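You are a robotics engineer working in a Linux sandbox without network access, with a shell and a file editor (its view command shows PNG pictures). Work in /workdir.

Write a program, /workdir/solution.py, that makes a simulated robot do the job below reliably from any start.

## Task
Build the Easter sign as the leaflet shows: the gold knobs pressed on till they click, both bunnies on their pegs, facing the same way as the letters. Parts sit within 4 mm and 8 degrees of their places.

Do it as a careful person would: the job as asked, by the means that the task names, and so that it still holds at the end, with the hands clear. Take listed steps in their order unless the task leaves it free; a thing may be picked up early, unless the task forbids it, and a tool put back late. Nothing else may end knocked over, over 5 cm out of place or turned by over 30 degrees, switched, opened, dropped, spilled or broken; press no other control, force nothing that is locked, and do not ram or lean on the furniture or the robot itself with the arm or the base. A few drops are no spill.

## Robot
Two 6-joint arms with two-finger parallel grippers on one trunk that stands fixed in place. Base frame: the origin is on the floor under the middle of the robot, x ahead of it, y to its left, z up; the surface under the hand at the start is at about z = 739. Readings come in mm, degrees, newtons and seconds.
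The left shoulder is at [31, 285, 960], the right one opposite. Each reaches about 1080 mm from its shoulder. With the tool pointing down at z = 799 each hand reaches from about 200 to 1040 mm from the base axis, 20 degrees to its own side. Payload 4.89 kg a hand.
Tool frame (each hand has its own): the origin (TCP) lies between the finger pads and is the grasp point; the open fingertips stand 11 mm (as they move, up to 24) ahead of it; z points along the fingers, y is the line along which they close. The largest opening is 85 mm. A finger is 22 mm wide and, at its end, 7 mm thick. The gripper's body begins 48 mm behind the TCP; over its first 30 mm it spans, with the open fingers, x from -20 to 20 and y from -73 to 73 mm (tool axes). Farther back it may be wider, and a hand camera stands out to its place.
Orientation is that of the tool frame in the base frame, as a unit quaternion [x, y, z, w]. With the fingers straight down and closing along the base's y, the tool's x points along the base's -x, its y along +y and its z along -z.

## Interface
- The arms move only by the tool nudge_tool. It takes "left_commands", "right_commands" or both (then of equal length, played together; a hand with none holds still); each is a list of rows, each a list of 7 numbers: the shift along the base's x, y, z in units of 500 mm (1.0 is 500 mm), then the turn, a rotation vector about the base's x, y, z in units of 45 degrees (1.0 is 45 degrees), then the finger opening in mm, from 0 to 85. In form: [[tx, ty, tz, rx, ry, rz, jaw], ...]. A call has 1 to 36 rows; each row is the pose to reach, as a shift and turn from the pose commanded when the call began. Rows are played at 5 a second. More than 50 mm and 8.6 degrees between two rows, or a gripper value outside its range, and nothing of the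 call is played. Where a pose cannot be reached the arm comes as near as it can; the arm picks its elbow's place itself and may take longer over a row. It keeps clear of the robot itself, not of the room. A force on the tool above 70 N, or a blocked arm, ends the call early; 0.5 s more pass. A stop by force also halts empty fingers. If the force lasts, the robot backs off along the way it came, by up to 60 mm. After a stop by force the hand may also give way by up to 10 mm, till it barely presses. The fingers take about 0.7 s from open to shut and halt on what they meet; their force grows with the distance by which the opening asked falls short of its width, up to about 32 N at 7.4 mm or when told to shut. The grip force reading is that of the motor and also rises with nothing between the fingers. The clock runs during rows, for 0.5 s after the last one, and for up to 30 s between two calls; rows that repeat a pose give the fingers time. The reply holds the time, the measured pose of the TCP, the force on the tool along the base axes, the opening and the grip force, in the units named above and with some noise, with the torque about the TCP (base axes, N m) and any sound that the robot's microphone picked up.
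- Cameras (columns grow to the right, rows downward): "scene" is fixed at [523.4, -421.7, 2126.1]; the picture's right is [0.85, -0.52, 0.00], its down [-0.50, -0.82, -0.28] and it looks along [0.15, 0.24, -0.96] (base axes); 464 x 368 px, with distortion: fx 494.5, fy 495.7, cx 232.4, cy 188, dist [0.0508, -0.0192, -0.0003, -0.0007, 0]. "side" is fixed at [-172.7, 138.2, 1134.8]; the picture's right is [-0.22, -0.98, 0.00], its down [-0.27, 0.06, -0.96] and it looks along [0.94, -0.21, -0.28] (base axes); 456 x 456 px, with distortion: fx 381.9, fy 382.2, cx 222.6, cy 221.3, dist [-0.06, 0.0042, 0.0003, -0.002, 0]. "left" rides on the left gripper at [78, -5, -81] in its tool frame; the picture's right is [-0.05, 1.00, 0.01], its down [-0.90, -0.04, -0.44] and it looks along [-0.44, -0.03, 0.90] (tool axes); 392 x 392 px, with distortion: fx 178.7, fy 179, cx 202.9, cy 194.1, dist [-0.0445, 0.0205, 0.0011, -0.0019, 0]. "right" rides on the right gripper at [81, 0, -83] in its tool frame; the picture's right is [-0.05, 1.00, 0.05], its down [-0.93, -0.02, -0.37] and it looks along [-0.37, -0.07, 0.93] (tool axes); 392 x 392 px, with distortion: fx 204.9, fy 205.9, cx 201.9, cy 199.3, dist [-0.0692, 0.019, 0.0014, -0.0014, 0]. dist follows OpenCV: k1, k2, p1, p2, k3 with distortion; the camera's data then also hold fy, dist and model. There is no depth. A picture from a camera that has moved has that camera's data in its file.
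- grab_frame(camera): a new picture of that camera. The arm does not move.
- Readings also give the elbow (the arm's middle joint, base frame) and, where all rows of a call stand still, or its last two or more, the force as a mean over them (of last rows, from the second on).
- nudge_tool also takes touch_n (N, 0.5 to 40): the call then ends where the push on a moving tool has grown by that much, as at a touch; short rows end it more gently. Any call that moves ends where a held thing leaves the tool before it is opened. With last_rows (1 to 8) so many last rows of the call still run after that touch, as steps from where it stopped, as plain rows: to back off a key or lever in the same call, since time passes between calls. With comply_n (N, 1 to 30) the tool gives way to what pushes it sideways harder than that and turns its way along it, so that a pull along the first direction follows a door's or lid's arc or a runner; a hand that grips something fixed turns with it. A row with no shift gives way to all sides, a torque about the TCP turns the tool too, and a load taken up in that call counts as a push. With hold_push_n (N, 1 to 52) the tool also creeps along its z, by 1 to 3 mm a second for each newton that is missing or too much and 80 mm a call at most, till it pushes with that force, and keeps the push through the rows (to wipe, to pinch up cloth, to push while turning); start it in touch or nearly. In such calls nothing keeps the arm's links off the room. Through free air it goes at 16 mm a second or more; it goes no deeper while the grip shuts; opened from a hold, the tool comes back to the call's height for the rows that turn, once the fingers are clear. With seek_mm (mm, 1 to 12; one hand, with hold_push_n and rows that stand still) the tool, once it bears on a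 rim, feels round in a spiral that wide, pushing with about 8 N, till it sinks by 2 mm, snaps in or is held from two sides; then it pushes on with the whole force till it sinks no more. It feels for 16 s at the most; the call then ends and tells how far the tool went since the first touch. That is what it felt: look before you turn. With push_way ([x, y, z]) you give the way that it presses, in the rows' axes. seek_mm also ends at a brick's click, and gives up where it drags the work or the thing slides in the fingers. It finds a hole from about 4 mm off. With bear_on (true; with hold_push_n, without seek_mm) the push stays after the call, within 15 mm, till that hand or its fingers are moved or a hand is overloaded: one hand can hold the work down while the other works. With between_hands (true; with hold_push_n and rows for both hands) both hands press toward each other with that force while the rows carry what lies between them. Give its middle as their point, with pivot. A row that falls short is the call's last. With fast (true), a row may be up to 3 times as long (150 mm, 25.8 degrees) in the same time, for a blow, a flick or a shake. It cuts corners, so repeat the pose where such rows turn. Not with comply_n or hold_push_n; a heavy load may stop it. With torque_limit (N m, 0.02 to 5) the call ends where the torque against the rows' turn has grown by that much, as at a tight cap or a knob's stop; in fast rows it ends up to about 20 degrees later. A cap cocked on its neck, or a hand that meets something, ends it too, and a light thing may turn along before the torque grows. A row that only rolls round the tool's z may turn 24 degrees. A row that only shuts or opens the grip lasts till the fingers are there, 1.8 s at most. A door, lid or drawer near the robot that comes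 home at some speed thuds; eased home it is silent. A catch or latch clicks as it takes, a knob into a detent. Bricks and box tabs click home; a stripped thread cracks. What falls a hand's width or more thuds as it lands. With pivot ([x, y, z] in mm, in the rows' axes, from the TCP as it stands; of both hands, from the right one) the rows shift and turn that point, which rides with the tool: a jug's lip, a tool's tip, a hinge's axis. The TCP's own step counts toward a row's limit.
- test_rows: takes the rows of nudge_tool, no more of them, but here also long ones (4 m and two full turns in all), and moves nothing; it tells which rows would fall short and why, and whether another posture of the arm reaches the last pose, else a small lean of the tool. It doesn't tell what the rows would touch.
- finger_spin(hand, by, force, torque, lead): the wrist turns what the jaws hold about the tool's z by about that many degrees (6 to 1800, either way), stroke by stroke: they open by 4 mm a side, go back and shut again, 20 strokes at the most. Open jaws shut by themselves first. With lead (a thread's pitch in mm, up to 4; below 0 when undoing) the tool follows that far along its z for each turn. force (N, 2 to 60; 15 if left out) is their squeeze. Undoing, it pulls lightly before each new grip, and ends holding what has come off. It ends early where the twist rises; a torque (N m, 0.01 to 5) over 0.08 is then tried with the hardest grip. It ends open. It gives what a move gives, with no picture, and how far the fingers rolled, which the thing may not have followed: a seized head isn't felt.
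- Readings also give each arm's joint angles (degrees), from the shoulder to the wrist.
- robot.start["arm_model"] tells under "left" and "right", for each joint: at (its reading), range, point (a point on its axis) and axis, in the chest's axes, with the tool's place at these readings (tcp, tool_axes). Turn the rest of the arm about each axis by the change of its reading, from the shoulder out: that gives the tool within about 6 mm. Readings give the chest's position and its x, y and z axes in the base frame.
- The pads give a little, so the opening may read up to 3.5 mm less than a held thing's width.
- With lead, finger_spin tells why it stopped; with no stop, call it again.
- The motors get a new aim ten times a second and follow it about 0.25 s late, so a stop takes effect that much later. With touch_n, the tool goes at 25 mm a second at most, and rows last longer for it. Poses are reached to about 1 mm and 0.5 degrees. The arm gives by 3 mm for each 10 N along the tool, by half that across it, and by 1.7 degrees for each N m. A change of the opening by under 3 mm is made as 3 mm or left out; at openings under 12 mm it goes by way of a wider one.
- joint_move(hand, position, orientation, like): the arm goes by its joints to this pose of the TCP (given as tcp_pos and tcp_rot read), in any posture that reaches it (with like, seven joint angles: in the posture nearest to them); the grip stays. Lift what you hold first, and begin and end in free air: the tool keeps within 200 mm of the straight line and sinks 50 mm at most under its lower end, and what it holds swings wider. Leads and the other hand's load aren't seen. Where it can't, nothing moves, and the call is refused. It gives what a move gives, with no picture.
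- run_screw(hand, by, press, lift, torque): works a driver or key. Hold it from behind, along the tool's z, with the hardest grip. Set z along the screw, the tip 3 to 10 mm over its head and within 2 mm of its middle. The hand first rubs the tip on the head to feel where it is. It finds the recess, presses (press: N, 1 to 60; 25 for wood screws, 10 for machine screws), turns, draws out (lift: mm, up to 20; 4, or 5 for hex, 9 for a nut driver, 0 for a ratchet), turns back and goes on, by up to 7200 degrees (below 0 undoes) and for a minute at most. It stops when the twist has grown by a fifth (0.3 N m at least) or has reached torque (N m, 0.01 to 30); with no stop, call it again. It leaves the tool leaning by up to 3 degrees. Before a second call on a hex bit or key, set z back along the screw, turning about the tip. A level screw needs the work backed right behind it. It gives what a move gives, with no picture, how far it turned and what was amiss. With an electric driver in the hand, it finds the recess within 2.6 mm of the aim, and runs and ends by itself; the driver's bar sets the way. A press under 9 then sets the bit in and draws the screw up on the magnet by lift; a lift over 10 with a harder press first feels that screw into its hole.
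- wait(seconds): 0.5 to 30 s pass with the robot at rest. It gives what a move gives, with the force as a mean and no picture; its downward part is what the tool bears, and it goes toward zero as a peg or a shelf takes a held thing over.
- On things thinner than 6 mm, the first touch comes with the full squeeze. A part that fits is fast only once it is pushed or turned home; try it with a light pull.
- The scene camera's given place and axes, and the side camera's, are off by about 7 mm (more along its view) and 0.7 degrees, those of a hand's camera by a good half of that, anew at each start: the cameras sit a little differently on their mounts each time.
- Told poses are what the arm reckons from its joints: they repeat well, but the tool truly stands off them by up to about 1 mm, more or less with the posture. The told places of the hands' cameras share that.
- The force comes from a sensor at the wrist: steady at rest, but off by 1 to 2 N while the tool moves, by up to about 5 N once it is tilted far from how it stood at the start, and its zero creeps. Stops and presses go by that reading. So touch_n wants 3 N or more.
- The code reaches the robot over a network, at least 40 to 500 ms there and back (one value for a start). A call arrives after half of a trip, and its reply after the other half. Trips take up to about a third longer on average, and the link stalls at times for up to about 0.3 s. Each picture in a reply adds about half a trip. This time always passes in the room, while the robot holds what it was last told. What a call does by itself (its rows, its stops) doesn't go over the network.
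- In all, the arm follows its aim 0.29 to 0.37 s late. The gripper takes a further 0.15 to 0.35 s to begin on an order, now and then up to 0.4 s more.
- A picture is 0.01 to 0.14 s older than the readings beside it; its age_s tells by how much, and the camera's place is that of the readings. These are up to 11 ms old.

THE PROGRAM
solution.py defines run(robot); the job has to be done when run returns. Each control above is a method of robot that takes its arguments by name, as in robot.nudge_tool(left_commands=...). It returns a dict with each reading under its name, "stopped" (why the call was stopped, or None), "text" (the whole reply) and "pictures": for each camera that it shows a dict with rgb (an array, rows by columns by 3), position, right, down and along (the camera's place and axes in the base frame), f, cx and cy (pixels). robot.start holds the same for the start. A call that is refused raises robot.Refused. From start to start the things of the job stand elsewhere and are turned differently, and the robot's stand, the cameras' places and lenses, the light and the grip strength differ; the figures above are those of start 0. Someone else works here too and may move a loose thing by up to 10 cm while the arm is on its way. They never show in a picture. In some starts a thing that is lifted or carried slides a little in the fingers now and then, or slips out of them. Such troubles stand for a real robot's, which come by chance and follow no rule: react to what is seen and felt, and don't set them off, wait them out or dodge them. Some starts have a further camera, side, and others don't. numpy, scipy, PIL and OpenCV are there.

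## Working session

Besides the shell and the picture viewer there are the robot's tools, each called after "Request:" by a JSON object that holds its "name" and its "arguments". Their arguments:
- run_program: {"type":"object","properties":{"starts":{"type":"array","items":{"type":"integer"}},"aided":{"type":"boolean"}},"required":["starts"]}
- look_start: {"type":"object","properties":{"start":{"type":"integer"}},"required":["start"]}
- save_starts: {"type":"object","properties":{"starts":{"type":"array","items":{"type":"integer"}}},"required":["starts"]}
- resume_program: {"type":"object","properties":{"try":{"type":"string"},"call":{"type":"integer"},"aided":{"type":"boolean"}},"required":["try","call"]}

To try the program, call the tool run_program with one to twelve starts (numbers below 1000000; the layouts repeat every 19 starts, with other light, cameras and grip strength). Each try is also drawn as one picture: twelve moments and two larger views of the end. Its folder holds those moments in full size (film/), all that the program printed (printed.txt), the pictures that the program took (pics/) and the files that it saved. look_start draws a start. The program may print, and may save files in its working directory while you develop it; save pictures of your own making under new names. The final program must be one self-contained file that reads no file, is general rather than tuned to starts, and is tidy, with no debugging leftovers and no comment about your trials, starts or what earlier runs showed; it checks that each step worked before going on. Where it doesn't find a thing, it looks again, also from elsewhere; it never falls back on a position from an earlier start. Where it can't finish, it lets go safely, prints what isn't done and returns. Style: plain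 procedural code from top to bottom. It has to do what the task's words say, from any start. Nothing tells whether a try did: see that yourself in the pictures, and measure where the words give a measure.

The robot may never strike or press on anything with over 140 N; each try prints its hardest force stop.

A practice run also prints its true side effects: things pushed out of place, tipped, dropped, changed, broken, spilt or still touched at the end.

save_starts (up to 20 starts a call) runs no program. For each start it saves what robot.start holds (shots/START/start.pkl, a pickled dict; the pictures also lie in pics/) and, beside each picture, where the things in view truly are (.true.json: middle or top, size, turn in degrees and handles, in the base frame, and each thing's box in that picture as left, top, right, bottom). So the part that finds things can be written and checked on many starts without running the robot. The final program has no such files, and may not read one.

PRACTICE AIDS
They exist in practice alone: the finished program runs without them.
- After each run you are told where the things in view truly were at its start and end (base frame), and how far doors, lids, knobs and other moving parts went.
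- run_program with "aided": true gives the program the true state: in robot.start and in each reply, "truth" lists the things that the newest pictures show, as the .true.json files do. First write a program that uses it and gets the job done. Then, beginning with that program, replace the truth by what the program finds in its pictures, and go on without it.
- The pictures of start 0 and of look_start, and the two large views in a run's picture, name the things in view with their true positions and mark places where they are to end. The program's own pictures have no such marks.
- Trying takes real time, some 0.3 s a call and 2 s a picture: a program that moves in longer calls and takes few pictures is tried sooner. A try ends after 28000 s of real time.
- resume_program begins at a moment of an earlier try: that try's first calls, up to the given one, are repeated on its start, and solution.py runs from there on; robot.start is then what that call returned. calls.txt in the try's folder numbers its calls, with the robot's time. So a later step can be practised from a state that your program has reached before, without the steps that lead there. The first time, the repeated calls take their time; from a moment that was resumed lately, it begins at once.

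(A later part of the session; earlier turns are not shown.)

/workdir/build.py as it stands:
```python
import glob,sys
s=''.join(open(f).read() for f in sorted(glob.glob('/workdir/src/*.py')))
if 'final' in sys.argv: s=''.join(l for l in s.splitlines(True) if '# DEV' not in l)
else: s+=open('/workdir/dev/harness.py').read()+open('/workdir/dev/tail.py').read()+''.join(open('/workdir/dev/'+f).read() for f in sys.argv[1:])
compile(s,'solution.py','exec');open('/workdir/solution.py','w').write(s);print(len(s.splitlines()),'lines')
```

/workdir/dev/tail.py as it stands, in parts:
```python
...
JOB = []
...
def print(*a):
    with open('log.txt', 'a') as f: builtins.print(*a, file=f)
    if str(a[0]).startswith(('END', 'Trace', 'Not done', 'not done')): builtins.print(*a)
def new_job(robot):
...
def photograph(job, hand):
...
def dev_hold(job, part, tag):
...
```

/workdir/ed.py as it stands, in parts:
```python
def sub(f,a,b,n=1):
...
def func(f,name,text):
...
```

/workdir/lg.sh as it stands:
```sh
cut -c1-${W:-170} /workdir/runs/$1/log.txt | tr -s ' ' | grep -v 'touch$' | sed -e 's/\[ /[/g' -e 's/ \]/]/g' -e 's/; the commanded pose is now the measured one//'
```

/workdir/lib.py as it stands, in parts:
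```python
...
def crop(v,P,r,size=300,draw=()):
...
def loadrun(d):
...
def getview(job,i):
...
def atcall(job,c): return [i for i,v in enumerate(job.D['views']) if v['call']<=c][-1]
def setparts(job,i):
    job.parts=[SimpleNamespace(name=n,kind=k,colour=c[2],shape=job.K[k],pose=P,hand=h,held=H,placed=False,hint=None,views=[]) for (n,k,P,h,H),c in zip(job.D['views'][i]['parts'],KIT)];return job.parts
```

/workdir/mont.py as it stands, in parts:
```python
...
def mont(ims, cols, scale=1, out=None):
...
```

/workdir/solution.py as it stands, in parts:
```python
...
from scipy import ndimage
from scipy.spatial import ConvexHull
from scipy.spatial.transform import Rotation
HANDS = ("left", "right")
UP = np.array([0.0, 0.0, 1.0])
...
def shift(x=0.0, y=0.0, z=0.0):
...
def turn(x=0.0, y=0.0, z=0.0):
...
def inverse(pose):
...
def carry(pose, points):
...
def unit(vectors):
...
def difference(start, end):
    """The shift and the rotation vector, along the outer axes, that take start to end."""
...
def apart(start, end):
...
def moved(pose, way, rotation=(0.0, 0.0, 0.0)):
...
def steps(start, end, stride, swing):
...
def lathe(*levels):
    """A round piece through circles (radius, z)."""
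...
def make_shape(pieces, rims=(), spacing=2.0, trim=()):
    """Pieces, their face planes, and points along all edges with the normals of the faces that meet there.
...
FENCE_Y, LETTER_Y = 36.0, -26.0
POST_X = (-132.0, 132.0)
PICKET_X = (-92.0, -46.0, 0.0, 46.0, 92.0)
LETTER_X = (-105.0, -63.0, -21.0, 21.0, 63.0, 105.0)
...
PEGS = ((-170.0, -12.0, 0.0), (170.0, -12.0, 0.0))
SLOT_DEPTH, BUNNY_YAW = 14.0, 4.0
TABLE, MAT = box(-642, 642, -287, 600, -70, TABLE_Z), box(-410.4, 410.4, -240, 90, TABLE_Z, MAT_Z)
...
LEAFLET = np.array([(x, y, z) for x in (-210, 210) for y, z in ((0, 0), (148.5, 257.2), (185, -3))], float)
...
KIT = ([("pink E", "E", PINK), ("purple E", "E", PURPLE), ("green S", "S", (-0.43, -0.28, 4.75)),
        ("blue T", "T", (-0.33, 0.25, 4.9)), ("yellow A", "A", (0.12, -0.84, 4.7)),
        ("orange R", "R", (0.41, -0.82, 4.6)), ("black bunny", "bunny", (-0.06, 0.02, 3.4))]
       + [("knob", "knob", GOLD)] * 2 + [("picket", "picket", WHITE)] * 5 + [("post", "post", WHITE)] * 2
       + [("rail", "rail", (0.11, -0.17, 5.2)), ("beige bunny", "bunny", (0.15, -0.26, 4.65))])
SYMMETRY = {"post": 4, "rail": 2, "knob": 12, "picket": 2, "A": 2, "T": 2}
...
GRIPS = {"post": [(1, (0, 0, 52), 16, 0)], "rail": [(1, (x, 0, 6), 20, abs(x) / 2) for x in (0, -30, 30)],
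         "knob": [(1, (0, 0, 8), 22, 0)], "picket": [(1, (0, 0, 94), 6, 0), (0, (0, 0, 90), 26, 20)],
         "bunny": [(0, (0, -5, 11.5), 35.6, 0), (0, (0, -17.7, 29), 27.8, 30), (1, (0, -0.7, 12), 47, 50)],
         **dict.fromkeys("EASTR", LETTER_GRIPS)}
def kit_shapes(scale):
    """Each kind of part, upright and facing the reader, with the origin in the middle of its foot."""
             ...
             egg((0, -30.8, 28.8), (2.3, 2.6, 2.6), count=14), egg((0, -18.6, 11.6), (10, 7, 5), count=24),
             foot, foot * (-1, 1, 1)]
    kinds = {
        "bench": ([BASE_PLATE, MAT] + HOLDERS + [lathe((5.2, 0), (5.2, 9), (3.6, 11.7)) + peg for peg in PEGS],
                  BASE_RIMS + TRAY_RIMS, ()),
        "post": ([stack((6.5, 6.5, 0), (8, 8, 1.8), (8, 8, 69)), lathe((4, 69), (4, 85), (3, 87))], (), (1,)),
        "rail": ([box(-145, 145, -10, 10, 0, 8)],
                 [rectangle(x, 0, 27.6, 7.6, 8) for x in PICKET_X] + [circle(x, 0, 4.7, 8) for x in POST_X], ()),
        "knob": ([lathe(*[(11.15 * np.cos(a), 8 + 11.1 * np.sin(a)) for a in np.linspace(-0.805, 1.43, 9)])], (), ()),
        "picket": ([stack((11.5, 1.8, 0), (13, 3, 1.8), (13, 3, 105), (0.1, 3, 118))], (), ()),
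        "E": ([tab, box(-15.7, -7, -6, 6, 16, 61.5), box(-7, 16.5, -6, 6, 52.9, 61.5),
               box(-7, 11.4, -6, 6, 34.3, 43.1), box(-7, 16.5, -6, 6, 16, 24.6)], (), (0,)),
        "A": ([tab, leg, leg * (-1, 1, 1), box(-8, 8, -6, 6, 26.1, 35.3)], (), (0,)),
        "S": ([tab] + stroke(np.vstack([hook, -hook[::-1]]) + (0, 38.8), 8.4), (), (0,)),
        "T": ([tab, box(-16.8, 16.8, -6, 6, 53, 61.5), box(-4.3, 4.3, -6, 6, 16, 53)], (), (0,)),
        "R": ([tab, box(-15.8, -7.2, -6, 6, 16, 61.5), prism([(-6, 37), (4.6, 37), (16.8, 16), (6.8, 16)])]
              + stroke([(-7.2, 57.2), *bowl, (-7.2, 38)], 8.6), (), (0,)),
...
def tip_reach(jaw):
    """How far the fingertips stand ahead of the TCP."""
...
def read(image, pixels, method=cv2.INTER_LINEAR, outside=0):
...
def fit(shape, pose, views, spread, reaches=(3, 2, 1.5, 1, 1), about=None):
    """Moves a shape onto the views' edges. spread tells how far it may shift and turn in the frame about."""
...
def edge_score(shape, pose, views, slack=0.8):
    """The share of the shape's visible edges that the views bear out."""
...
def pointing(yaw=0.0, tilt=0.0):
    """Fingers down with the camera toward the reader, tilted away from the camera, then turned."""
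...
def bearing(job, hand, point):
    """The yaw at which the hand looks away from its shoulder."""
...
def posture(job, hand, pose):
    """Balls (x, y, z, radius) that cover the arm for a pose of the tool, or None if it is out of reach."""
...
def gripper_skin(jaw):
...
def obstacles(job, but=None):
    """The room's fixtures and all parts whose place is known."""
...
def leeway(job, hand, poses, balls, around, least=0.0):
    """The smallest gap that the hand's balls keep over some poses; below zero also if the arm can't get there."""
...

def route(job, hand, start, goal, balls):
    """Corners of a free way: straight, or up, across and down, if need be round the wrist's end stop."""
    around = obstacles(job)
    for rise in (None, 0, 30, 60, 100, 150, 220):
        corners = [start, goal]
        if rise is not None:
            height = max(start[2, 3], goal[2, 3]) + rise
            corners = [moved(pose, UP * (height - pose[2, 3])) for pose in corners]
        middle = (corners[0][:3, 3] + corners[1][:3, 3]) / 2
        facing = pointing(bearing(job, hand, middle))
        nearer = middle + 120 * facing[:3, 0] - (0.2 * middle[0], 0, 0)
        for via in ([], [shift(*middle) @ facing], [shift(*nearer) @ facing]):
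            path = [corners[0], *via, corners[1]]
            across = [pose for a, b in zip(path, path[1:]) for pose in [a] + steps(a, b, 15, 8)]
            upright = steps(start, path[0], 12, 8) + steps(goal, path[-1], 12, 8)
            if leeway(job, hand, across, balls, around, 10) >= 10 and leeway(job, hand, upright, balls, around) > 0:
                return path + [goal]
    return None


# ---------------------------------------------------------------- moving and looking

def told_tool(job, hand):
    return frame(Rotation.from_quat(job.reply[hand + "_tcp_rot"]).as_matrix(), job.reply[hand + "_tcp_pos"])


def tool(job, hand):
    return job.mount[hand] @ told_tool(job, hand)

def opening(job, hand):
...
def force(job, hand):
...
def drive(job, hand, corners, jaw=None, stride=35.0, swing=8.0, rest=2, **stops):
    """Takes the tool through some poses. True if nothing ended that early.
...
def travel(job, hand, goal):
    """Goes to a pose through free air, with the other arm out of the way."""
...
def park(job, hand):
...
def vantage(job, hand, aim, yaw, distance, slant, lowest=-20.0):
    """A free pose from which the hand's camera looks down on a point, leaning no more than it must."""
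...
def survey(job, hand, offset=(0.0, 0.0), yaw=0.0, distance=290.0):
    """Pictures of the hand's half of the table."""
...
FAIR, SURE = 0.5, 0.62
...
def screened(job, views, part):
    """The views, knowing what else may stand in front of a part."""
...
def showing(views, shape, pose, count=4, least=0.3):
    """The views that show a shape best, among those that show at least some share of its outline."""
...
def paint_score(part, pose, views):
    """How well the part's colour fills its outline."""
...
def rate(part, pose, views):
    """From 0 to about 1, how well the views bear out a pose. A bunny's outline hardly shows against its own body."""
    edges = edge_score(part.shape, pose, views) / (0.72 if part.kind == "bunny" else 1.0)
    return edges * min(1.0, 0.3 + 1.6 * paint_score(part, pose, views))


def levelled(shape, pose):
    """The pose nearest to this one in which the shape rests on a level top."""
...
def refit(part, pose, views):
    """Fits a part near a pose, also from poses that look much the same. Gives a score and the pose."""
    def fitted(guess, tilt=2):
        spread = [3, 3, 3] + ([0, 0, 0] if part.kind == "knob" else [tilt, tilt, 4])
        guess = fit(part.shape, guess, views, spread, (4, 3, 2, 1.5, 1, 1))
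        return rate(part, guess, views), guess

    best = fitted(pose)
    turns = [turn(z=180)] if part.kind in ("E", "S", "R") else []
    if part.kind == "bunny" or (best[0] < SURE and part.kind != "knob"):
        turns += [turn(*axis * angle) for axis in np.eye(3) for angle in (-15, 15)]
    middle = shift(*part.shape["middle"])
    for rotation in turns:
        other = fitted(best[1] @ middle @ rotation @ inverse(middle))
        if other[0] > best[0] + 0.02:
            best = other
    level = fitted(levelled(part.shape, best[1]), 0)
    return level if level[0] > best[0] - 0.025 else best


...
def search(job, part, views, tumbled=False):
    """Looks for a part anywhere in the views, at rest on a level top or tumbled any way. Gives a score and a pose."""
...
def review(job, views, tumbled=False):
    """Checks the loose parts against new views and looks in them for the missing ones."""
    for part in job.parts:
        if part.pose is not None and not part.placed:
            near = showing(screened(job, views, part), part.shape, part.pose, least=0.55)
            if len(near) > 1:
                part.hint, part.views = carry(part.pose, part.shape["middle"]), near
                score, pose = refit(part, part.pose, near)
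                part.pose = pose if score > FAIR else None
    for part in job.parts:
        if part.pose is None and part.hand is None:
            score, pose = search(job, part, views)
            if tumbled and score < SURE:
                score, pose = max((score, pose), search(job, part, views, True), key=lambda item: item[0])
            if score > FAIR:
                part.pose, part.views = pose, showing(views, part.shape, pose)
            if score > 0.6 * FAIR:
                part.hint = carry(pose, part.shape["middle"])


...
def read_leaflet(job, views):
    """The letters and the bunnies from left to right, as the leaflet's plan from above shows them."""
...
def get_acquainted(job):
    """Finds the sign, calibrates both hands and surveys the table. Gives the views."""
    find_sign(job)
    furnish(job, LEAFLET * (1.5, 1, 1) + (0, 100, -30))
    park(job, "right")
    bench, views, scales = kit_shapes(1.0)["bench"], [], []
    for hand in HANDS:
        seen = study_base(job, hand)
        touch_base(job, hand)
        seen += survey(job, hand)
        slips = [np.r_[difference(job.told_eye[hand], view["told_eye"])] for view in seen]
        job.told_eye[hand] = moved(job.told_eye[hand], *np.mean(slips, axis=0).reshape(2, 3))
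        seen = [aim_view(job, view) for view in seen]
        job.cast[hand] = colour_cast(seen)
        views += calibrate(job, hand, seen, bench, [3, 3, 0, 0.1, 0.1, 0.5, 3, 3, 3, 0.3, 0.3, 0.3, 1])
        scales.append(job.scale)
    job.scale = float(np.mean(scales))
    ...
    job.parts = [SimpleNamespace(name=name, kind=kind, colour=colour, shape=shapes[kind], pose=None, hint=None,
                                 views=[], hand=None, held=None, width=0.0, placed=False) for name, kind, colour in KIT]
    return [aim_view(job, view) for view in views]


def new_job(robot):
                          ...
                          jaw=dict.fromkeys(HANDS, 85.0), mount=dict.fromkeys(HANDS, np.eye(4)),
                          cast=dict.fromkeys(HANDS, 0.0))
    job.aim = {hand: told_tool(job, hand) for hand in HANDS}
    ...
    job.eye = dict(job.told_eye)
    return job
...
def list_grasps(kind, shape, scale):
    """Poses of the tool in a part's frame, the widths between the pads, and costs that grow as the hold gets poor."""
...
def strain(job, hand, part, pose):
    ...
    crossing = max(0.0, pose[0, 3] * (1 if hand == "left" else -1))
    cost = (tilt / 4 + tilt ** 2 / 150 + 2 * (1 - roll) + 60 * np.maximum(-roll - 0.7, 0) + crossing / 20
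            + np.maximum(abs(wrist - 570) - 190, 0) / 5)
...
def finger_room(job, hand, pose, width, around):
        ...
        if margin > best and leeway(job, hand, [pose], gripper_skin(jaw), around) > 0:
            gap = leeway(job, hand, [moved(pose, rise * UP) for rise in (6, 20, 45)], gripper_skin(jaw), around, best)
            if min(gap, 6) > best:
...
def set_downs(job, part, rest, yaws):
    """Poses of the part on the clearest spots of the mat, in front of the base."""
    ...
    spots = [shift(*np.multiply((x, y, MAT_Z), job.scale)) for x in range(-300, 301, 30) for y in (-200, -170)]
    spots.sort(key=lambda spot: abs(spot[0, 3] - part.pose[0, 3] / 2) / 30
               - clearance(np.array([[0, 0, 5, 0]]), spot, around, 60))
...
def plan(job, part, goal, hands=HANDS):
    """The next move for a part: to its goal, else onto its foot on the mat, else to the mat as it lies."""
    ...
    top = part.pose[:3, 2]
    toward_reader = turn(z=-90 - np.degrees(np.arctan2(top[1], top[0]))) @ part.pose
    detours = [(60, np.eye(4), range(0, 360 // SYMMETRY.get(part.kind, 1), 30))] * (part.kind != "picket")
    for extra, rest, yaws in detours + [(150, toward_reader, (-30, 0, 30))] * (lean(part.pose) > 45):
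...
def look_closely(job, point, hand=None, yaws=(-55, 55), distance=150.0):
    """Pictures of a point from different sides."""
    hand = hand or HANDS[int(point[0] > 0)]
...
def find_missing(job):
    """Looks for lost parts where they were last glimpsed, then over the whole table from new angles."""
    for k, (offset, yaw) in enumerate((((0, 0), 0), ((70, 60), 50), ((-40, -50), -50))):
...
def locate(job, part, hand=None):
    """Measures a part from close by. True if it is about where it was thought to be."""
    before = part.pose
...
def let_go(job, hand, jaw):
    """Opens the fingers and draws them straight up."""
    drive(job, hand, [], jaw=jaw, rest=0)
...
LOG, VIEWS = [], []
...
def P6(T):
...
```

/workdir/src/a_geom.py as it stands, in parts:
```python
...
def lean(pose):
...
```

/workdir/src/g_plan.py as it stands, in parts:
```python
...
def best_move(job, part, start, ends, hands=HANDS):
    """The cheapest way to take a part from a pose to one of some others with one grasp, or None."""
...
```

View /workdir/v/a.png

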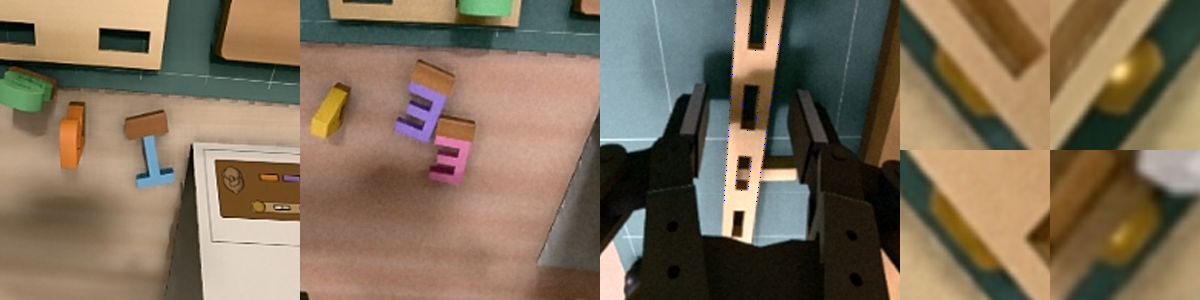

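```bash
cd /workdir; export OMP_NUM_THREADS=1 OPENBLAS_NUM_THREADS=1; sh lg.sh 011_start9 | grep -A8 '^orange' | grep -v still | head -22
python3 - <<'E'
from ed import *
sub('a_','from scipy.spatial import ConvexHull','from scipy.sparse.csgraph import dijkstra\nfrom scipy.spatial import ConvexHull')
func('d_','route','''
def route(job, hand, start, goal, balls):
    """Corners of a short free way, by places over both its ends and over the mat. None if there is none."""
    around, rises = obstacles(job), (0, 30, 60, 100, 150, 220)
    nodes = [moved(pose, rise * UP) for pose in (start, goal) for rise in rises]
    for point in itertools.product((-330, -110, 110, 330), (-190, -50), (140, 250)):
        nodes += [shift(*point) @ pointing(bearing(job, hand, np.array(point)) + roll) for roll in (-90, 0, 90)]
    places, axes = np.array(nodes)[:, :3, 3], np.array(nodes)[:, :3, :3].reshape(-1, 9)
    lengths = 30 + np.linalg.norm(places[:, None] - places, axis=2) + 60 * np.arccos(np.clip(axes @ axes.T / 2 - 0.5, -1, 1))
    roomy = [leeway(job, hand, [node], balls, around, 10) >= 10 for node in nodes]

    @functools.lru_cache(maxsize=None)
    def free(a, b):
        if a // len(rises) == b // len(rises) < 2:
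            return leeway(job, hand, steps(nodes[a], nodes[b], 12, 8), balls, around * (a // len(rises))) > 0
        return roomy[a] and roomy[b] and leeway(job, hand, steps(nodes[a], nodes[b], 15, 8), balls, around, 10) >= 10

    while True:
        onward = dijkstra(lengths, indices=len(rises), return_predecessors=True)[1]
        path = [0]
        while onward[path[-1]] >= 0:
            path.append(onward[path[-1]])
        barred = [(a, b) for a, b in zip(path, path[1:]) if not free(a, b)]
        if not barred:
            return [nodes[k] for k in path[1:]] or None
        for a, b in barred:
            lengths[b, a] = 0
''')
sub('g_','(6, 20, 45)','(6, 20, 45, 100)')
sub('g_','crossing / 20','crossing / 10')
sub('e_','''    return edges * min(1.0, 0.3 + 1.6 * paint_score(part, pose, views))''','''    return edges if part.kind == "rail" else edges * min(1.0, 0.3 + 1.6 * paint_score(part, pose, views))''')
sub('e_','''    """From 0 to about 1, how well the views bear out a pose. A bunny's outline hardly shows against its own body."""''',
'''    """From 0 to about 1, how well the views bear out a pose.

    A bunny's outline hardly shows against its own body, and the rail's colour doesn't set it off from the table.
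    """''')
sub('e_','''    turns = [turn(z=180)] if part.kind in ("E", "S", "R") else []
''','''    turns = [turn(z=180)] if part.kind in ("E", "S", "R") else []
    if part.kind == "rail":
        turns = [shift(x=side * part.shape["rims"][3][:, 0].mean()) for side in (-1, -1, 1, 1)]
''')
sub('b_','''lathe(*[(11.15 * np.cos(a), 8 + 11.1 * np.sin(a)) for a in np.linspace(-0.805, 1.43, 9)])''','''lathe(*[(11.25 * np.cos(a), 8.6 + 11.2 * np.sin(a)) for a in np.linspace(-0.875, 1.43, 9)])''')
sub('b_','(1, (0, 0, 8), 22, 0)','(1, (0, 0, 8.6), 22.2, 0)')
sub('b_','SLOT_DEPTH, BUNNY_YAW = 14.0, 4.0','SLOT_DEPTH, RAIL_Z, KNOB_Z, BUNNY_YAW = 14.0, 55.0, 63.0, 5.0\nENTRY = {"rail": 18, "knob": 10, "picket": KNOB_Z + SLOT_DEPTH, "bunny": 12}')
sub('f_','placed=False','place=None')
sub('e_','not part.placed','part.place is None')
E
cat > src/h_handle.py <<'E'


# ---------------------------------------------------------------- keeping track of parts

def middle_of(part):
    return carry(part.pose, part.shape["middle"])


def look_closely(job, point, hand=None, yaws=(-55, 55), distance=150.0, slant=0.45):
    """Pictures of a point from different sides."""
    hand = hand or HANDS[int(point[0] > 0)]
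    views = []
    for yaw in yaws:
        pose = vantage(job, hand, point, yaw, distance, slant)
        if pose is not None:
            travel(job, hand, pose)
            if job.jaw[hand] < 85:
                drive(job, hand, [], jaw=85, rest=0)
            views.append(photograph(job, hand))
    return views


def look_at(job, part, hand=None):
    """Close pictures of a part; of the rail, from end to end."""
    if part.kind == "rail":
        return [view for x, yaw in ((-100, -30), (0, 0), (100, 30))
                for view in look_closely(job, carry(part.pose, (x, 0, 4)), hand, [yaw])]
    if part.kind == "picket":
        return look_closely(job, middle_of(part), hand, (-60, 35), 165, 0.65)
    return look_closely(job, middle_of(part), hand)


def missing(job):
    return [part for part in job.parts if part.pose is None and part.hand is None]


def find_missing(job):
    """Looks for lost parts where they were last glimpsed, then over the whole table from new angles."""
    for k, (offset, yaw) in enumerate((((0, 0), 0), ((70, 60), 60), ((-40, -50), -60))):
        for part in missing(job) * 2:
            if part.pose is None and part.hint is not None:
                hint, part.hint = part.hint, None
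                review(job, look_closely(job, hint, None, (yaw - 80, yaw, yaw + 80), 190), tumbled=True)
        if missing(job):
            review(job, [view for hand in HANDS for view in survey(job, hand, offset, yaw)], tumbled=k > 0)


def locate(job, part, hand=None):
    """Measures a part from close by. True if it is about where it was thought to be."""
    before = middle_of(part)
    review(job, look_at(job, part, hand), part)
    found = part.pose is not None and np.linalg.norm(middle_of(part) - before) < 15
    find_missing(job)
    return found and part.pose is not None


def shows_unmoved(job, part, views):
    """False if the views that should show the part don't."""
    views = showing(screened(job, views, part), part.shape, part.pose, least=0.2)
    pose = fit(part.shape, part.pose, views, [0.5] * 6)
    print("   still", part.name, len(views), round(edge_score(part.shape, pose, views), 2), np.round(apart(pose, part.pose), 1))  # DEV
    return not views or edge_score(part.shape, pose, views) > (0.27 if part.kind == "bunny" else 0.42)


# ---------------------------------------------------------------- picking and putting

def rise(job, hand, by, stride=10.0):
    drive(job, hand, [moved(tool(job, hand), by * UP)], stride=stride, rest=0)


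def holding(job, part):
    return abs(opening(job, part.hand) - part.width) < 3.5


def let_go(job, hand, jaw):
    """Opens the fingers and draws them straight up."""
    drive(job, hand, [], jaw=jaw, rest=0)
    for part in job.parts:
        if part.hand == hand:
            part.pose, part.hand = tool(job, hand) @ part.held, None
    rise(job, hand, 60)


def pick(job, part, move, wary):
    """Takes a part and lifts it clear. True if the fingers closed on it."""
    hand, pose = move.hand, move.start @ move.grasp
    above = carry(part.pose, part.shape["corners"])[:, 2].max() + 45 - pose[2, 3]
    drive(job, hand, [], jaw=move.jaws[0], rest=0)
    travel(job, hand, moved(pose, above * UP))
    if wary and not shows_unmoved(job, part, [photograph(job, hand)]):
        return False
    if not drive(job, hand, [pose], stride=5, touch_n=6):
        rise(job, hand, 1.2)
    there = tool(job, hand)[2, 3] < pose[2, 3] + 4 and (not wary or shows_unmoved(job, part, [photograph(job, hand)]))
    if there:
        drive(job, hand, [], jaw=0, rest=0)
    print("   gap", round(opening(job, hand) - move.width, 1), force(job, hand), P6(inverse(pose) @ tool(job, hand)))  # DEV
    if not there or not max(2, move.width - 5) < opening(job, hand) < move.width + 3:
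        let_go(job, hand, move.jaws[0])
        return False
    way, rotation = difference(np.eye(4), inverse(tool(job, hand)) @ pose)
    part.held = shift(way[0], 0, way[2]) @ turn(y=rotation[1]) @ inverse(move.grasp)
    part.pose, part.hand, part.width = None, hand, opening(job, hand)
    rise(job, hand, 40, 6)
    return True


def check_hold(job, part, doubt):
    """Raises if the part has left the hand. Notes a slide between the pads that shifts its foot by more than doubt."""
    if not holding(job, part):
        raise RuntimeError("the %s has left the fingers" % part.name)
    views = screened(job, [photograph(job, part.hand)], part)
    wrist = views[0]["tool"]
    pads, fits = wrist @ shift(z=15), []
    for x, z, angle in itertools.product((0, -5, 5), (0, -5, 5), (0,) if part.kind == "knob" else (0, -7, 7)):
        pose = pads @ shift(x, 0, z) @ turn(y=angle) @ shift(z=-15) @ part.held
        pose = fit(part.shape, pose, views, [1.5, 0.3, 1.5, 0.3, 0.1 if part.kind == "knob" else 1.0, 0.3], about=pads)
        fits.append((edge_score(part.shape, pose, views) - 0.008 * sum(apart(pose, wrist @ part.held)), pose))
    score, pose = max(fits, key=lambda item: item[0])
    print("   hold", len(LOG) - 1, round(fits[0][0], 2), round(score, 2), np.r_[difference(part.held, inverse(wrist) @ pose)].round(1))  # DEV
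    if score > 0.4 and apart(pose, wrist @ part.held)[0] > doubt:
        part.held = inverse(wrist) @ pose


def over(part, pose, height):
    """The tool's pose that holds the part at some height over a pose."""
    return moved(pose @ inverse(part.held), height * UP)


def height_over(job, part, pose):
    return tool(job, part.hand)[2, 3] - over(part, pose, 0)[2, 3]


def set_down(job, part, pose, jaw):
    travel(job, part.hand, over(part, pose, 22))
    check_hold(job, part, 3)
    drive(job, part.hand, [over(part, pose, 16), over(part, pose, -15)], stride=3, touch_n=4)
    let_go(job, part.hand, jaw)


def insert(job, part, goal):
    """Lowers the held part into its seat, feeling for it where the part lands on the rim. True once it is in."""
    hand, entry = part.hand, ENTRY.get(part.kind, SLOT_DEPTH) * job.scale
    travel(job, hand, over(part, goal, entry + 22))
    drive(job, hand, [over(part, goal, entry + 8)], stride=5, touch_n=6)
    check_hold(job, part, 2.5)
    across = unit(tool(job, hand)[:3, 1] * (1, 1, 0))
    pattern = [(0, 0), (0, 0), (2, 0), (-2, 0), (0, 1.8), (0, -1.8), (4, 0), (-4, 0), (6.5, 0), (-6.5, 0)]
    offsets = [x * np.cross(UP, across) + y * across for x, y in pattern]
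    centre, k = goal, 0
    while k < len(offsets):
        aim = moved(centre, offsets[k])
        drive(job, hand, [over(part, aim, entry + 5), over(part, aim, -10)], stride=3, touch_n=7)
        if not holding(job, part):
            raise RuntimeError("the %s has left the fingers" % part.name)
        short = height_over(job, part, goal)
        print("   short", k, P6(inverse(goal) @ tool(job, hand) @ part.held), force(job, hand))  # DEV
        if 2.5 < short < entry - 5 and part.kind != "knob" and short < 10:
            drive(job, hand, [over(part, aim, -15)], stride=2, touch_n=20)
            short = height_over(job, part, goal)
            print("   firm", short)  # DEV
        if short < 5:
            return True
        if short < entry - 20:
            centre, entry, k = aim, short, 0
        rise(job, hand, max(6.0, entry + 6 - short), 4)
        if k == 0:
            check_hold(job, part, 0)
        k += 1
    return False


def push_home(job, hand):
    """Presses straight down, harder and harder, till there is a click."""
    for newtons in (20, 35, 52):
        drive(job, hand, [], rest=5, hold_push_n=newtons, push_way=[0, 0, -1])
        print("   push", newtons, P6(tool(job, hand)), force(job, hand))  # DEV
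        if any(sound in job.reply["text"] for sound in ("snap", "click")):
            return True
    return False


def press_knob(job, part, hand):
    """Presses a knob that sits on its dowel with the closed fingertips. True if it clicked."""
    top = middle_of(part) + 11 * job.scale * UP
    poses = [shift(*top) @ pointing(bearing(job, hand, top), tilt) @ shift(z=-tip_reach(0)) for tilt in (0, 8, 15)]
    pose = next((pose for pose in poses if posture(job, hand, moved(pose, 60 * UP)) is not None), poses[-1])
    travel(job, hand, moved(pose, 50 * UP))
    drive(job, hand, [], jaw=0, rest=0)
    drive(job, hand, [moved(pose, -6 * UP)], stride=5, touch_n=5)
    clicked = "snap" in job.reply["text"] or push_home(job, hand)
    rise(job, hand, 50)
    return clicked


def put_aside(job, part):
    """Sets a held part down on a clear spot of the mat."""
    pose = levelled(part.shape, tool(job, part.hand) @ part.held)
    balls, around = gripper_skin(min(85, round(part.width + 12))), obstacles(job)
    for spot in set_downs(job, part, pose, (0, -30, 30, -90, 90, 180)):
        if leeway(job, part.hand, [over(part, spot, height) for height in (6, 60)], balls, around) > 0:
            set_down(job, part, spot, part.width + 12)
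            return
    raise RuntimeError("no room to set the %s down" % part.name)


def recover(job):
    """Leaves the hands empty and raised; a part that is still held is lowered till it rests on something."""
    for part in job.parts:
        hand = part.hand
        if hand:
            drive(job, hand, [])
            if holding(job, part) or 3 < opening(job, hand):
                drive(job, hand, [moved(tool(job, hand), -(tool(job, hand)[2, 3] + 25) * UP)], stride=5, touch_n=4)
                let_go(job, hand, part.width + 12)
            else:
                part.hint, part.hand = tool(job, hand)[:3, 3] * (1, 1, 0), None
                rise(job, hand, max(0.0, 150 - tool(job, hand)[2, 3]))
E
cat > src/i_run.py <<'E'


# ---------------------------------------------------------------- the job

def is_at(part, goal):
    """Whether the part sits at a place, with a margin against the task's 4 mm and 8 degrees."""
    if part.pose is None:
        return False
    count = SYMMETRY.get(part.kind, 1)
    turned = 0 if part.kind == "knob" else min(apart(part.pose @ turn(z=360 * k / count), goal)[1] for k in range(count))
    return np.linalg.norm(middle_of(part) - carry(goal, part.shape["middle"])) < 3 and turned < 6.5


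def list_steps(job, letters, bunnies):
    """The leaflet's steps, each a list of places with the name of the part that goes there."""
    def place(name, x, y, z, yaw=0.0):
        return SimpleNamespace(name=name, goal=shift(*np.multiply((x, y, z), job.scale)) @ turn(z=yaw), tries=0)

    return [[place("post", x, FENCE_Y, -SLOT_DEPTH) for x in POST_X],
            [place("rail", 0, FENCE_Y, RAIL_Z)],
            [place("knob", x, FENCE_Y, KNOB_Z) for x in POST_X],
            [place("picket", x, FENCE_Y, -SLOT_DEPTH) for x in PICKET_X],
            [place(name, x, LETTER_Y, -SLOT_DEPTH) for name, x in zip(letters, LETTER_X)],
            [place(name, *peg, BUNNY_YAW) for name, peg in zip(bunnies, PEGS)]]


def vacant(job, places):
    return [place for place in places if not any(part.place is place for part in job.parts)]


def choose(job, places):
    """The place to fill next, a part for it and its first move. Parts that are hard to get at wait for the others."""
    options = []
    for place in places:
        loose = [part for part in job.parts if part.name == place.name and part.place is None and part.pose is not None]
        for part in sorted(loose, key=lambda part: apart(part.pose, place.goal)[0]):
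            move = plan(job, part, place.goal)
            options.append((move.cost if move else 999, place.tries, place, part, move))
            if move and move.cost < 60 and place.tries < 3:
                return options[-1][2:]
    return min(options, key=lambda option: option[0] + 30 * option[1])[2:]


def install(job, place, part, hand):
    """One try at bringing a part to its place, or nearer to it. The part counts as placed once pictures show that."""
    if not locate(job, part, hand):
        return
    clicked = False
    if not is_at(part, place.goal):
        move = plan(job, part, place.goal, (hand,) if hand else HANDS)
        if move is None:
            raise RuntimeError("no way to grasp the %s" % part.name)
        print(part.name, move.hand, round(move.cost), move.final, P6(part.pose), "#", len(LOG))  # DEV
        hand = move.hand
        if not pick(job, part, move, wary=part.misses % 3 < 2):
            part.misses += 1
            return
        if not move.final:
            set_down(job, part, move.end, move.jaws[1])
            return
        if not insert(job, part, move.end):
            put_aside(job, part)
            raise RuntimeError("the %s didn't go in" % part.name)
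        clicked = part.kind == "knob" and ("snap" in job.reply["text"] or push_home(job, hand))
        let_go(job, hand, move.jaws[1])
        locate(job, part, hand)
        print("   =>", part.pose is not None and P6(inverse(move.end) @ part.pose), is_at(part, place.goal))  # DEV
    if part.kind == "knob" and not clicked and is_at(part, place.goal):
        press_knob(job, part, hand or HANDS[int(place.goal[0, 3] > 0)])
        locate(job, part)
    if is_at(part, place.goal):
        part.place = place


def inspect(job):
    """Looks the sign over; a part that has left its place counts as loose again."""
    views = [view for x, yaws in ((-110, (-50, 20)), (110, (-20, 50)))
             for view in look_closely(job, np.array([x, 0.0, 30.0]), None, yaws, 170, 0.7)]
    for part in job.parts:
        if part.place and not shows_unmoved(job, part, views):
            place, part.place = part.place, None
            locate(job, part)
            if is_at(part, place.goal):
                part.place = place


def build(job):
    """Fills the places step by step, until a last look finds none empty or one of them can't be filled."""
    checked = True
    while True:
        try:
            find_missing(job)
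            places = next((vacant(job, step) for step in job.steps if vacant(job, step)), None)
            if not places and not checked:
                checked = True
                inspect(job)
                continue
            if not places or missing(job) or max(place.tries for place in places) > 12:
                return
            place, part, move = choose(job, places)
            place.tries, checked = place.tries + 1, False
            install(job, place, part, move and move.hand)
        except (RuntimeError, job.robot.Refused) as trouble:
            print("Trouble:", trouble)
            recover(job)
            job.troubles += 1
            if job.troubles > 20:
                return


def run(robot):
    job = new_job(robot)
    try:
        views = get_acquainted(job)
        job.steps = list_steps(job, *read_leaflet(job, views))
        review(job, views)
        build(job)
        park(job, job.busy)
    except (RuntimeError, robot.Refused) as trouble:
        print("Stopped:", trouble)
    left = [place.name for step in job.steps for place in vacant(job, step)]
    print("The sign is built." if job.steps and not left else "Not done: " + (", ".join(left) or "the whole sign"))
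E
python3 - <<'E'
from ed import *
sub('f_','width=0.0, place=None)','width=0.0, misses=0, place=None)')
sub('f_','cast=dict.fromkeys(HANDS, 0.0))','cast=dict.fromkeys(HANDS, 0.0), steps=[], troubles=0)')
sub('f_','views=[], ','')
sub('g_','abs(spot[0, 3] - part.pose[0, 3] / 2) / 30','abs(spot[0, 3] - rest[0, 3] / 2) / 30')
sub('g_','''toward_reader = turn(z=-90 - np.degrees(np.arctan2(top[1], top[0]))) @ part.pose''','''toward_reader = moved(part.pose, 0, (0, 0, -90 - np.degrees(np.arctan2(top[1], top[0]))))''')
sub('g_','(60, np.eye(4), range','(60, shift(*part.pose[:3, 3]), range')
func('e_','review','''
def review(job, views, subject=None, tumbled=False):
    """Checks the loose parts against new views, taken of a subject, and looks in them for the missing ones."""
    for part in job.parts:
        if part.pose is not None and part.place is None:
            near = showing(screened(job, views, part), part.shape, part.pose, least=0.15 if part is subject else 0.6)
            if len(near) > 1:
                score, pose = refit(part, part.pose, near)
                print("   refit", part.name, part is subject, round(score, 2), np.round(apart(pose, part.pose), 1)) if part is subject or score < FAIR else 0  # DEV
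                if score < FAIR * (0.9 if part is subject else 0.6):
                    part.hint, part.pose = carry(part.pose, part.shape["middle"]), None
                elif part is subject or score > SURE:
                    part.pose = pose
    for part in job.parts:
        if part.pose is None and part.hand is None:
            score, pose = search(job, part, views)
            if tumbled and score < SURE:
                score, pose = max((score, pose), search(job, part, views, True), key=lambda item: item[0])
            print("   search", part.name, round(score, 2), pose is not None and P6(pose), len(LOG)) if len(LOG) > 90 or score < SURE else 0  # DEV
            if score > FAIR:
                part.pose = pose
            elif score > 0.6 * FAIR:
                part.hint = carry(pose, part.shape["middle"])
''')
s=open('/workdir/dev/tail.py').read()
import re
s=re.sub(r'def dev_hold.*?(?=def run)','',s,flags=re.S).replace("'not done'","'Stopped', 'The sign'")
open('/workdir/dev/tail.py','w').write(s)
sub('./lib.py','placed=False,hint=None,views=[]','place=None,hint=None,misses=0,width=0')
E
cat > mkres.py <<'E'
# mkres.py RUN CALL [extra dev files]: solution.py that rebuilds the job state at that call and runs body(job)
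import base64,os
from lib import *
job=loadrun(sys.argv[1]);i=atcall(job,int(sys.argv[2]));D=job.D
k=min(i+1,len(D['views'])-1)
S=dict(stand=job.stand,eye=job.eye,told_eye=job.told_eye,scale=job.scale,cast=job.cast,fixtures=job.fixtures,leaflet=D['leaflet'],parts=D['views'][k]['parts'],busy=D['views'][i]['hand'])
print('resume at call',D['views'][i]['call'])
open('dev/res.py','w').write('''
import base64
def body(job):
    build(job); park(job, job.busy); print('END left', [p.name for s in job.steps for p in vacant(job, s)])
def _run(robot):
    S = pickle.loads(base64.b64decode(%r)); P = S.pop('parts'); K = kit_shapes(S['scale'])
    job = SimpleNamespace(robot=robot, reply=robot.start, mount=dict(S['stand']), troubles=0, **S); JOB.append(job)
    job.screens = [(K['bench'], np.eye(4)), (make_shape([LEAFLET], spacing=8), job.leaflet)]
    job.jaw = {h: min(85., opening(job, h)) for h in HANDS}; job.aim = {h: told_tool(job, h) for h in HANDS}
    job.grasps = {k: list_grasps(k, K[k], job.scale) for k in GRIPS}
    job.parts = [SimpleNamespace(name=n, kind=k, colour=c[2], shape=K[k], pose=T, hand=None, held=None, place=None, hint=None, misses=0, width=0) for (n, k, T, h, H), c in zip(P, KIT)]
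    job.steps = list_steps(job, ['pink E','yellow A','green S','blue T','purple E','orange R'], ['black bunny','beige bunny'])
    for pl in sum(job.steps, []):
        for p in job.parts:
            if p.name == pl.name and is_at(p, pl.goal): p.place = pl
    body(job)
'''%base64.b64encode(pickle.dumps(S)))
os.system('python3 build.py res.py '+' '.join(sys.argv[3:]))
E
cat > dev/ex6.py <<'E'
def body(job):
    knobs=sorted([p for p in job.parts if p.kind=='knob'],key=lambda p:p.pose[0,3])
    install(job,job.steps[2][0],knobs[0],'left')
    p=knobs[1];h='right'
    def around(tag):
        n=len(VIEWS);V=look_closely(job,middle_of(p),h,(-135,-45,45,135),95,1.0)
        for v in VIEWS[n:]: v['tag']=tag
        review(job,V,p);find_missing(job);print(tag,middle_of(p),len(LOG))
        for v in VIEWS[n:]: v['mid']=middle_of(p)
    around('edge')
    for tag,a,b in (('moved',0,0),('t30',30,0),('t60',60,0),('t90',60,-30)):
        c=middle_of(p);T=shift(*c)@pointing(0,a)@shift(z=(6 if a==0 else 1)-tip_reach(22))@shift(x=4*(a>45))
        mv=SimpleNamespace(hand=h,start=p.pose,grasp=inverse(p.pose)@T,jaws=[40,40],width=22.)
        print(pick(job,p,mv,False))
        E=shift(40,-185,-17)@turn(x=b-a)@shift(*-c)@mv.start
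        set_down(job,p,E,36);p.pose=shift(*middle_of(p)-p.shape['middle']);around(tag)
E
python3 mkres.py 011_start6 145 ex6.py
```

```text
orange R right 203 [293.44 98.57 -26.17 90. 0. 172.04] # 493
 gap -0.1 [0.42 -0.88 1.3] [-0.28 -0.02 -0.12 -0.07 -0.27 -0.1]
 hold lifted 500 0.72 0.73 [0.41 0. -0.49 -0.14 0.12 0.03]
 hold hover 504 0.69 0.79 [2.24 -0.1 -2.73 0.03 0.23 0.03]
 short [0.86 0.1 -0.2 -0.31 -0.24 -0.04] [-0.03 -0.71 0.7]
orange R left 173 [14.93 -162.36 -18.69 90. 0. -30.54] # 513
 gap -0.1 [-1.33 1.94 -1.03] [0.03 0.25 -0.12 -0.06 0.09 0.26]
 hold lifted 520 0.57 0.8 [0.09 0.22 -0.83 0.13 0.08 0.15]
 hold hover 523 0.53 0.8 [0.13 0.15 -1.04 0.07 0.06 0.16]
 short [-0.35 0.75 -0.16 -0.26 0.07 0.13] [3.05 -0.04 2.79]
orange R right 14 [-139.93 -187.07 -23.86 0. 0. -89.74] # 533
 gap -0.2 [0.16 -0.86 0.7] [-0.06 0.05 0.22 -0.07 -0.19 -0.03]
 hold lifted 540 0.33 0.78 [1.91 -0.04 0.12 0.24 0.3 -0.01]
 hold hover 543 0.33 0.79 [1.78 -0.11 0.43 0.31 0.21 -0.01]
 short [-1.14 1.63 13.18 -0.12 0.06 0.28] [-0.28 -0.97 1.4]
 => [-0.66 0. 0.68 0. 0. 0.16]
black bunny left 37 [183.1 -200.46 -24.64 0. 0. 122.77] # 558
1640 lines
resume at call 145
```

Request:
{"name": "resume_program", "arguments": {"try": "011_start6", "call": 145, "aided": true}}

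```text
start 6: the program ran to its end; ended at 500 s after 77 calls; force stops 0; side effects: none; picture: runs/012_start6/film.png
truly, at the start (base frame, mm): fence post middle [796.0, 424.0, 798.0], turned 98.0 degrees; fence post middle [732.0, 415.0, 798.0], turned 103.0 degrees; fence rail middle [664.0, 58.0, 771.0], turned 109.0 degrees; fence picket middle [815.0, 341.0, 813.0], turned -82.0 degrees; fence picket middle [773.0, 335.0, 813.0], turned -81.0 degrees; fence picket middle [726.0, 329.0, 813.0], turned -82.0 degrees; fence picket middle [682.0, 323.0, 813.0], turned -82.0 degrees; fence picket middle [638.0, 317.0, 813.0], turned -82.0 degrees; pink letter middle [924.0, -238.0, 785.0], turned -50.0 degrees; yellow letter middle [705.0, -216.0, 785.0], turned -72.0 degrees; green letter middle [961.0, -195.0, 777.0], turned -86.0 degrees; blue letter middle [823.0, -275.0, 785.0], turned 98.0 degrees; purple letter middle [812.0, -196.0, 785.0], turned -82.0 degrees; orange letter middle [698.0, -272.0, 785.0], turned -10.0 degrees; black bunny middle [636.0, -178.0, 784.0], turned -51.0 degrees; beige bunny middle [630.0, 382.0, 784.0], turned -169.0 degrees
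truly, at the end (base frame, mm): fence post middle [813.0, 202.0, 810.0], turned 98.0 degrees; fence post middle [849.0, -58.0, 810.0], turned 98.0 degrees; fence rail middle [831.0, 72.0, 839.0], turned 98.0 degrees; fence picket middle [815.0, 341.0, 813.0], turned -82.0 degrees; fence picket middle [773.0, 335.0, 813.0], turned -81.0 degrees; fence picket middle [726.0, 329.0, 813.0], turned -82.0 degrees; fence picket middle [682.0, 323.0, 813.0], turned -82.0 degrees; fence picket middle [638.0, 317.0, 813.0], turned -82.0 degrees; pink letter middle [924.0, -238.0, 785.0], turned -50.0 degrees; yellow letter middle [705.0, -216.0, 785.0], turned -72.0 degrees; green letter middle [961.0, -195.0, 777.0], turned -86.0 degrees; blue letter middle [823.0, -275.0, 785.0], turned 98.0 degrees; purple letter middle [812.0, -196.0, 785.0], turned -82.0 degrees; orange letter middle [698.0, -272.0, 785.0], turned -10.0 degrees; black bunny middle [636.0, -178.0, 784.0], turned -51.0 degrees; beige bunny middle [630.0, 382.0, 784.0], turned -169.0 degrees
Trace [('body', 1640), ('set_down', 1361), ('travel', 638), ('tool', 583)] KeyError: None
END calls 78 pics 21 robot time 500.2 real 118
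```

```bash
cd /workdir; export OMP_NUM_THREADS=1 OPENBLAS_NUM_THREADS=1; sh lg.sh 012_start6 | grep -v still; rm -f v/a.png; cat > t14.py <<'E'
from lib import *
job=loadrun(sys.argv[1]);ims=[]
for i,v in enumerate(job.D['views']):
    if 'mid' in v: ims.append(crop(getview(job,i),v['mid'],18,150))
mont(ims,8,1,'v/a.png')
for n,k,t in job.D['texts']:
    if 'hold_push_n' in k: print([l for l in t.split('\n') if not l.startswith(('right','chest','left_j','left_e'))]);break
E
python3 t14.py 012_start6
```

```text
 refit knob True 0.74 [0.5 0.]
knob left 31 True [-255.39 -171.67 -25.54 0. 0. 0.] # 5
 gap -0.0 [0.22 0.82 0.48] [-0.28 -0.39 -0.33 -0.19 0.19 -0.4]
 hold 14 0.62 0.62 [0.2 0.1 0.2 -0. 0. -0.]
 short 0 [-0.55 0.47 2.01 0.18 0.33 -0.09] [-0.18 0.12 1.5]
 #16 heard: snap
 push 20 [-131.03 31.96 90.77 179.87 15.61 -90.09] [0.01 -0.84 15.46]
 refit knob True 0.78 [0.2 0.7]
 => [-0.71 0.02 0.56 -0. 0. -0.05] True
 refit knob True 0.73 [1.8 0.]
edge [-40.6 -249.61 -21.87] 33
 gap 0.4 [0.21 -0.04 1.06] [0.06 0.05 -0.08 -0.02 -0.15 -0.3]
True
 hold 39 0.72 0.73 [1.7 0.1 -2.8 0. 0. -0.]
 refit knob True 0.72 [7. 0.]
moved [41.3 -180.3 -16.05] 52
 gap -1.5 [0.16 1.18 0.8] [-0.32 0.22 -1.7 0.22 0.03 0.07]
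True
 hold 58 0.79 0.79 [-0.4 0. -1.7 -0. -0. -0.]
 refit knob True 0.72 [5.8 0.]
t30 [42.22 -189.07 -16.14] 71
 gap 17.5 [0.27 2.69 -1.] [-3.73 0.51 -2.41 -0.03 -0.17 0.01]
False
Trace [('body', 1640), ('set_down', 1361), ('travel', 638), ('tool', 583)] KeyError: None
END calls 78 pics 21 robot time 500.2 real 118
['time_s: 358.5', 'left_tcp_pos: [809.5, 202.6, 870.6]', 'left_tcp_rot: [-0.068, 0.989, 0.01, 0.134]', 'left_wrist_force: [-1.0, -0.3, 20.0]', 'left_mean force: [-0.79, -0.11, 15.46]', 'left_wrist_torque: [-0.02, 0.07, -0.02]', 'left_finger_gap: 22.0', 'left_gripper_force: 39.7', "left joints allow a turn about the tool's z of: [190.0, -160.0]", 'heard: snap']
```

View /workdir/v/a.png

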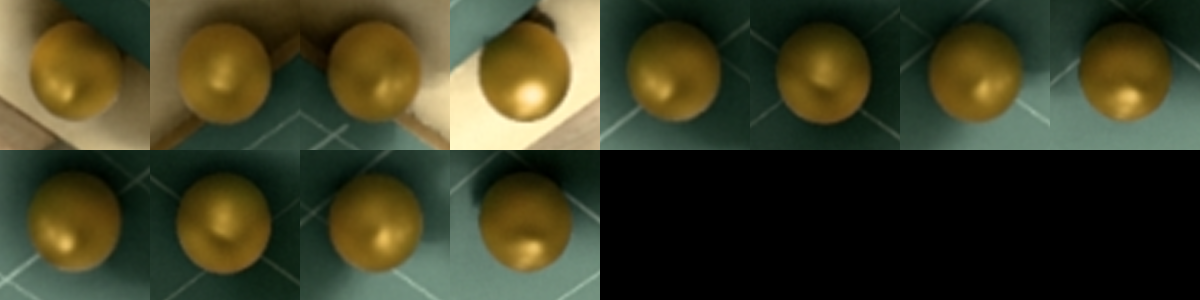

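```bash
cd /workdir; export OMP_NUM_THREADS=1 OPENBLAS_NUM_THREADS=1; python3 - <<'E'
from ed import *
func('h_','check_hold','''
def check_hold(job, part, felt=False):
    """Measures anew where the part sits between the pads; felt tells that a touch has just settled its height.

    One picture says little about distance, so a shift along the line of sight counts only where it is plain.
    """
    views = screened(job, [photograph(job, part.hand)], part)
    wrist = views[0]["tool"]
    believed = wrist @ part.held
    middle = carry(part.held, part.shape["middle"])
    unsure = wrist[2, :3] if felt else middle - job.eye[part.hand][:3, 3]
    about = wrist @ shift(*middle) @ turn(y=np.degrees(np.arctan2(unsure[0], unsure[2])))
    angles = (0,) if part.kind == "knob" else (0, -7, 7)

    def best_fit(starts, depth, swing):
        poses = [fit(part.shape, about @ shift(x, 0, z) @ turn(y=angle) @ inverse(about) @ believed, views,
                     [1, 0.3, depth, 0.1, swing, 0.1], about=about) for x, z, angle in starts]
        return max(((edge_score(part.shape, pose, views) - 0.008 * sum(apart(pose, believed)), pose) for pose in poses),
                   key=lambda item: item[0])

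    plain = best_fit([(x, 0, 0) for x in (0, -3, 3, -6, 6)], 0, 0)
    free = best_fit(itertools.product((0, -5, 5), (0,) if felt else (0, -6, 6), angles), 1.5 * (not felt), len(angles) > 1)
    way, angle = apart(plain[1] @ shift(*part.shape["middle"]), free[1] @ shift(*part.shape["middle"]))
    score, pose = free if free[0] > plain[0] + 0.04 and (way > 4 or angle > 2.5) else plain
    print("   hold", len(LOG) - 1, [(round(float(s), 2), P6(inverse(wrist @ shift(*middle)) @ p @ inverse(part.held) @ shift(*middle))[[0, 1, 2, 4]].round(1).tolist()) for s, p in (plain, free)], score == free[0])  # DEV
    if score > 0.35:
        part.held = inverse(wrist) @ pose
''')
func('h_','holding','''
def holding(job, part):
    return opening(job, part.hand) > max(2, part.width / 3)


def bring(job, part, corners, **manner):
    """Moves a held part, and raises if it has left the fingers."""
    drive(job, part.hand, corners, **manner)
    if not holding(job, part):
        raise RuntimeError("the %s has left the fingers" % part.name)
''')
sub('h_','''    check_hold(job, part, 3)
    drive(job, part.hand, [over(part, pose, 16), over(part, pose, -15)], stride=3, touch_n=4)''','''    check_hold(job, part)
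    bring(job, part, [over(part, pose, 16), over(part, pose, -15)], stride=3, touch_n=4)''')
sub('h_','''    drive(job, hand, [over(part, goal, entry + 8)], stride=5, touch_n=6)
    check_hold(job, part, 2.5)''','''    bring(job, part, [over(part, goal, entry + 8)], stride=5, touch_n=6)
    check_hold(job, part)''')
sub('h_','''        drive(job, hand, [over(part, aim, entry + 5), over(part, aim, -10)], stride=3, touch_n=7)
        if not holding(job, part):
            raise RuntimeError("the %s has left the fingers" % part.name)
''','''        bring(job, part, [over(part, aim, entry + 5), over(part, aim, -10)], stride=3, touch_n=7)
''')
sub('h_','''            drive(job, hand, [over(part, aim, -15)], stride=2, touch_n=20)''','''            bring(job, part, [over(part, aim, -15)], stride=2, touch_n=20)''')
sub('h_','''        if k == 0:
            check_hold(job, part, 0)
''','''        if k == 0 and abs(short - entry) < 9:
            part.held = moved(part.held, tool(job, hand)[2, :3] * (entry - short))
            check_hold(job, part, felt=True)
''')
sub('h_','''    rise(job, hand, 40, 6)
''','''    bring(job, part, [moved(pose, 40 * UP)], stride=6)
''')
sub('h_','if holding(job, part) or 3 < opening(job, hand):','if holding(job, part):')
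E
cat > dev/ex6.py <<'E'
def body(job):
    knobs=sorted([p for p in job.parts if p.kind=='knob'],key=lambda p:p.pose[0,3])
    def around(tag):
        n=len(VIEWS);V=look_closely(job,middle_of(p),h,(-135,-45,45,135),110,.8)
        for v in VIEWS[n:]: v['tag']=tag
        review(job,V,p);find_missing(job);print(tag,middle_of(p),len(LOG))
        for v in VIEWS[n:]: v['mid']=middle_of(p)
    for p,h,x,a in ((knobs[0],'left',-150,60),(knobs[1],'right',40,0),(knobs[1],'right',40,90)):
        mv=best_move(job,p,p.pose,[shift(x,-185,-14.8)@turn(z=y)@turn(x=a)@shift(z=-8.6) for y in (-90,90)],(h,));print(mv.cost,lean(mv.start@mv.grasp),lean(mv.end@mv.grasp))
        pick(job,p,mv,False)
        set_down(job,p,mv.end,36);p.pose=shift(*middle_of(p)-p.shape['middle']);around(str(a))
E
python3 mkres.py 011_start6 145 ex6.py
```

```text
1652 lines
resume at call 145
```

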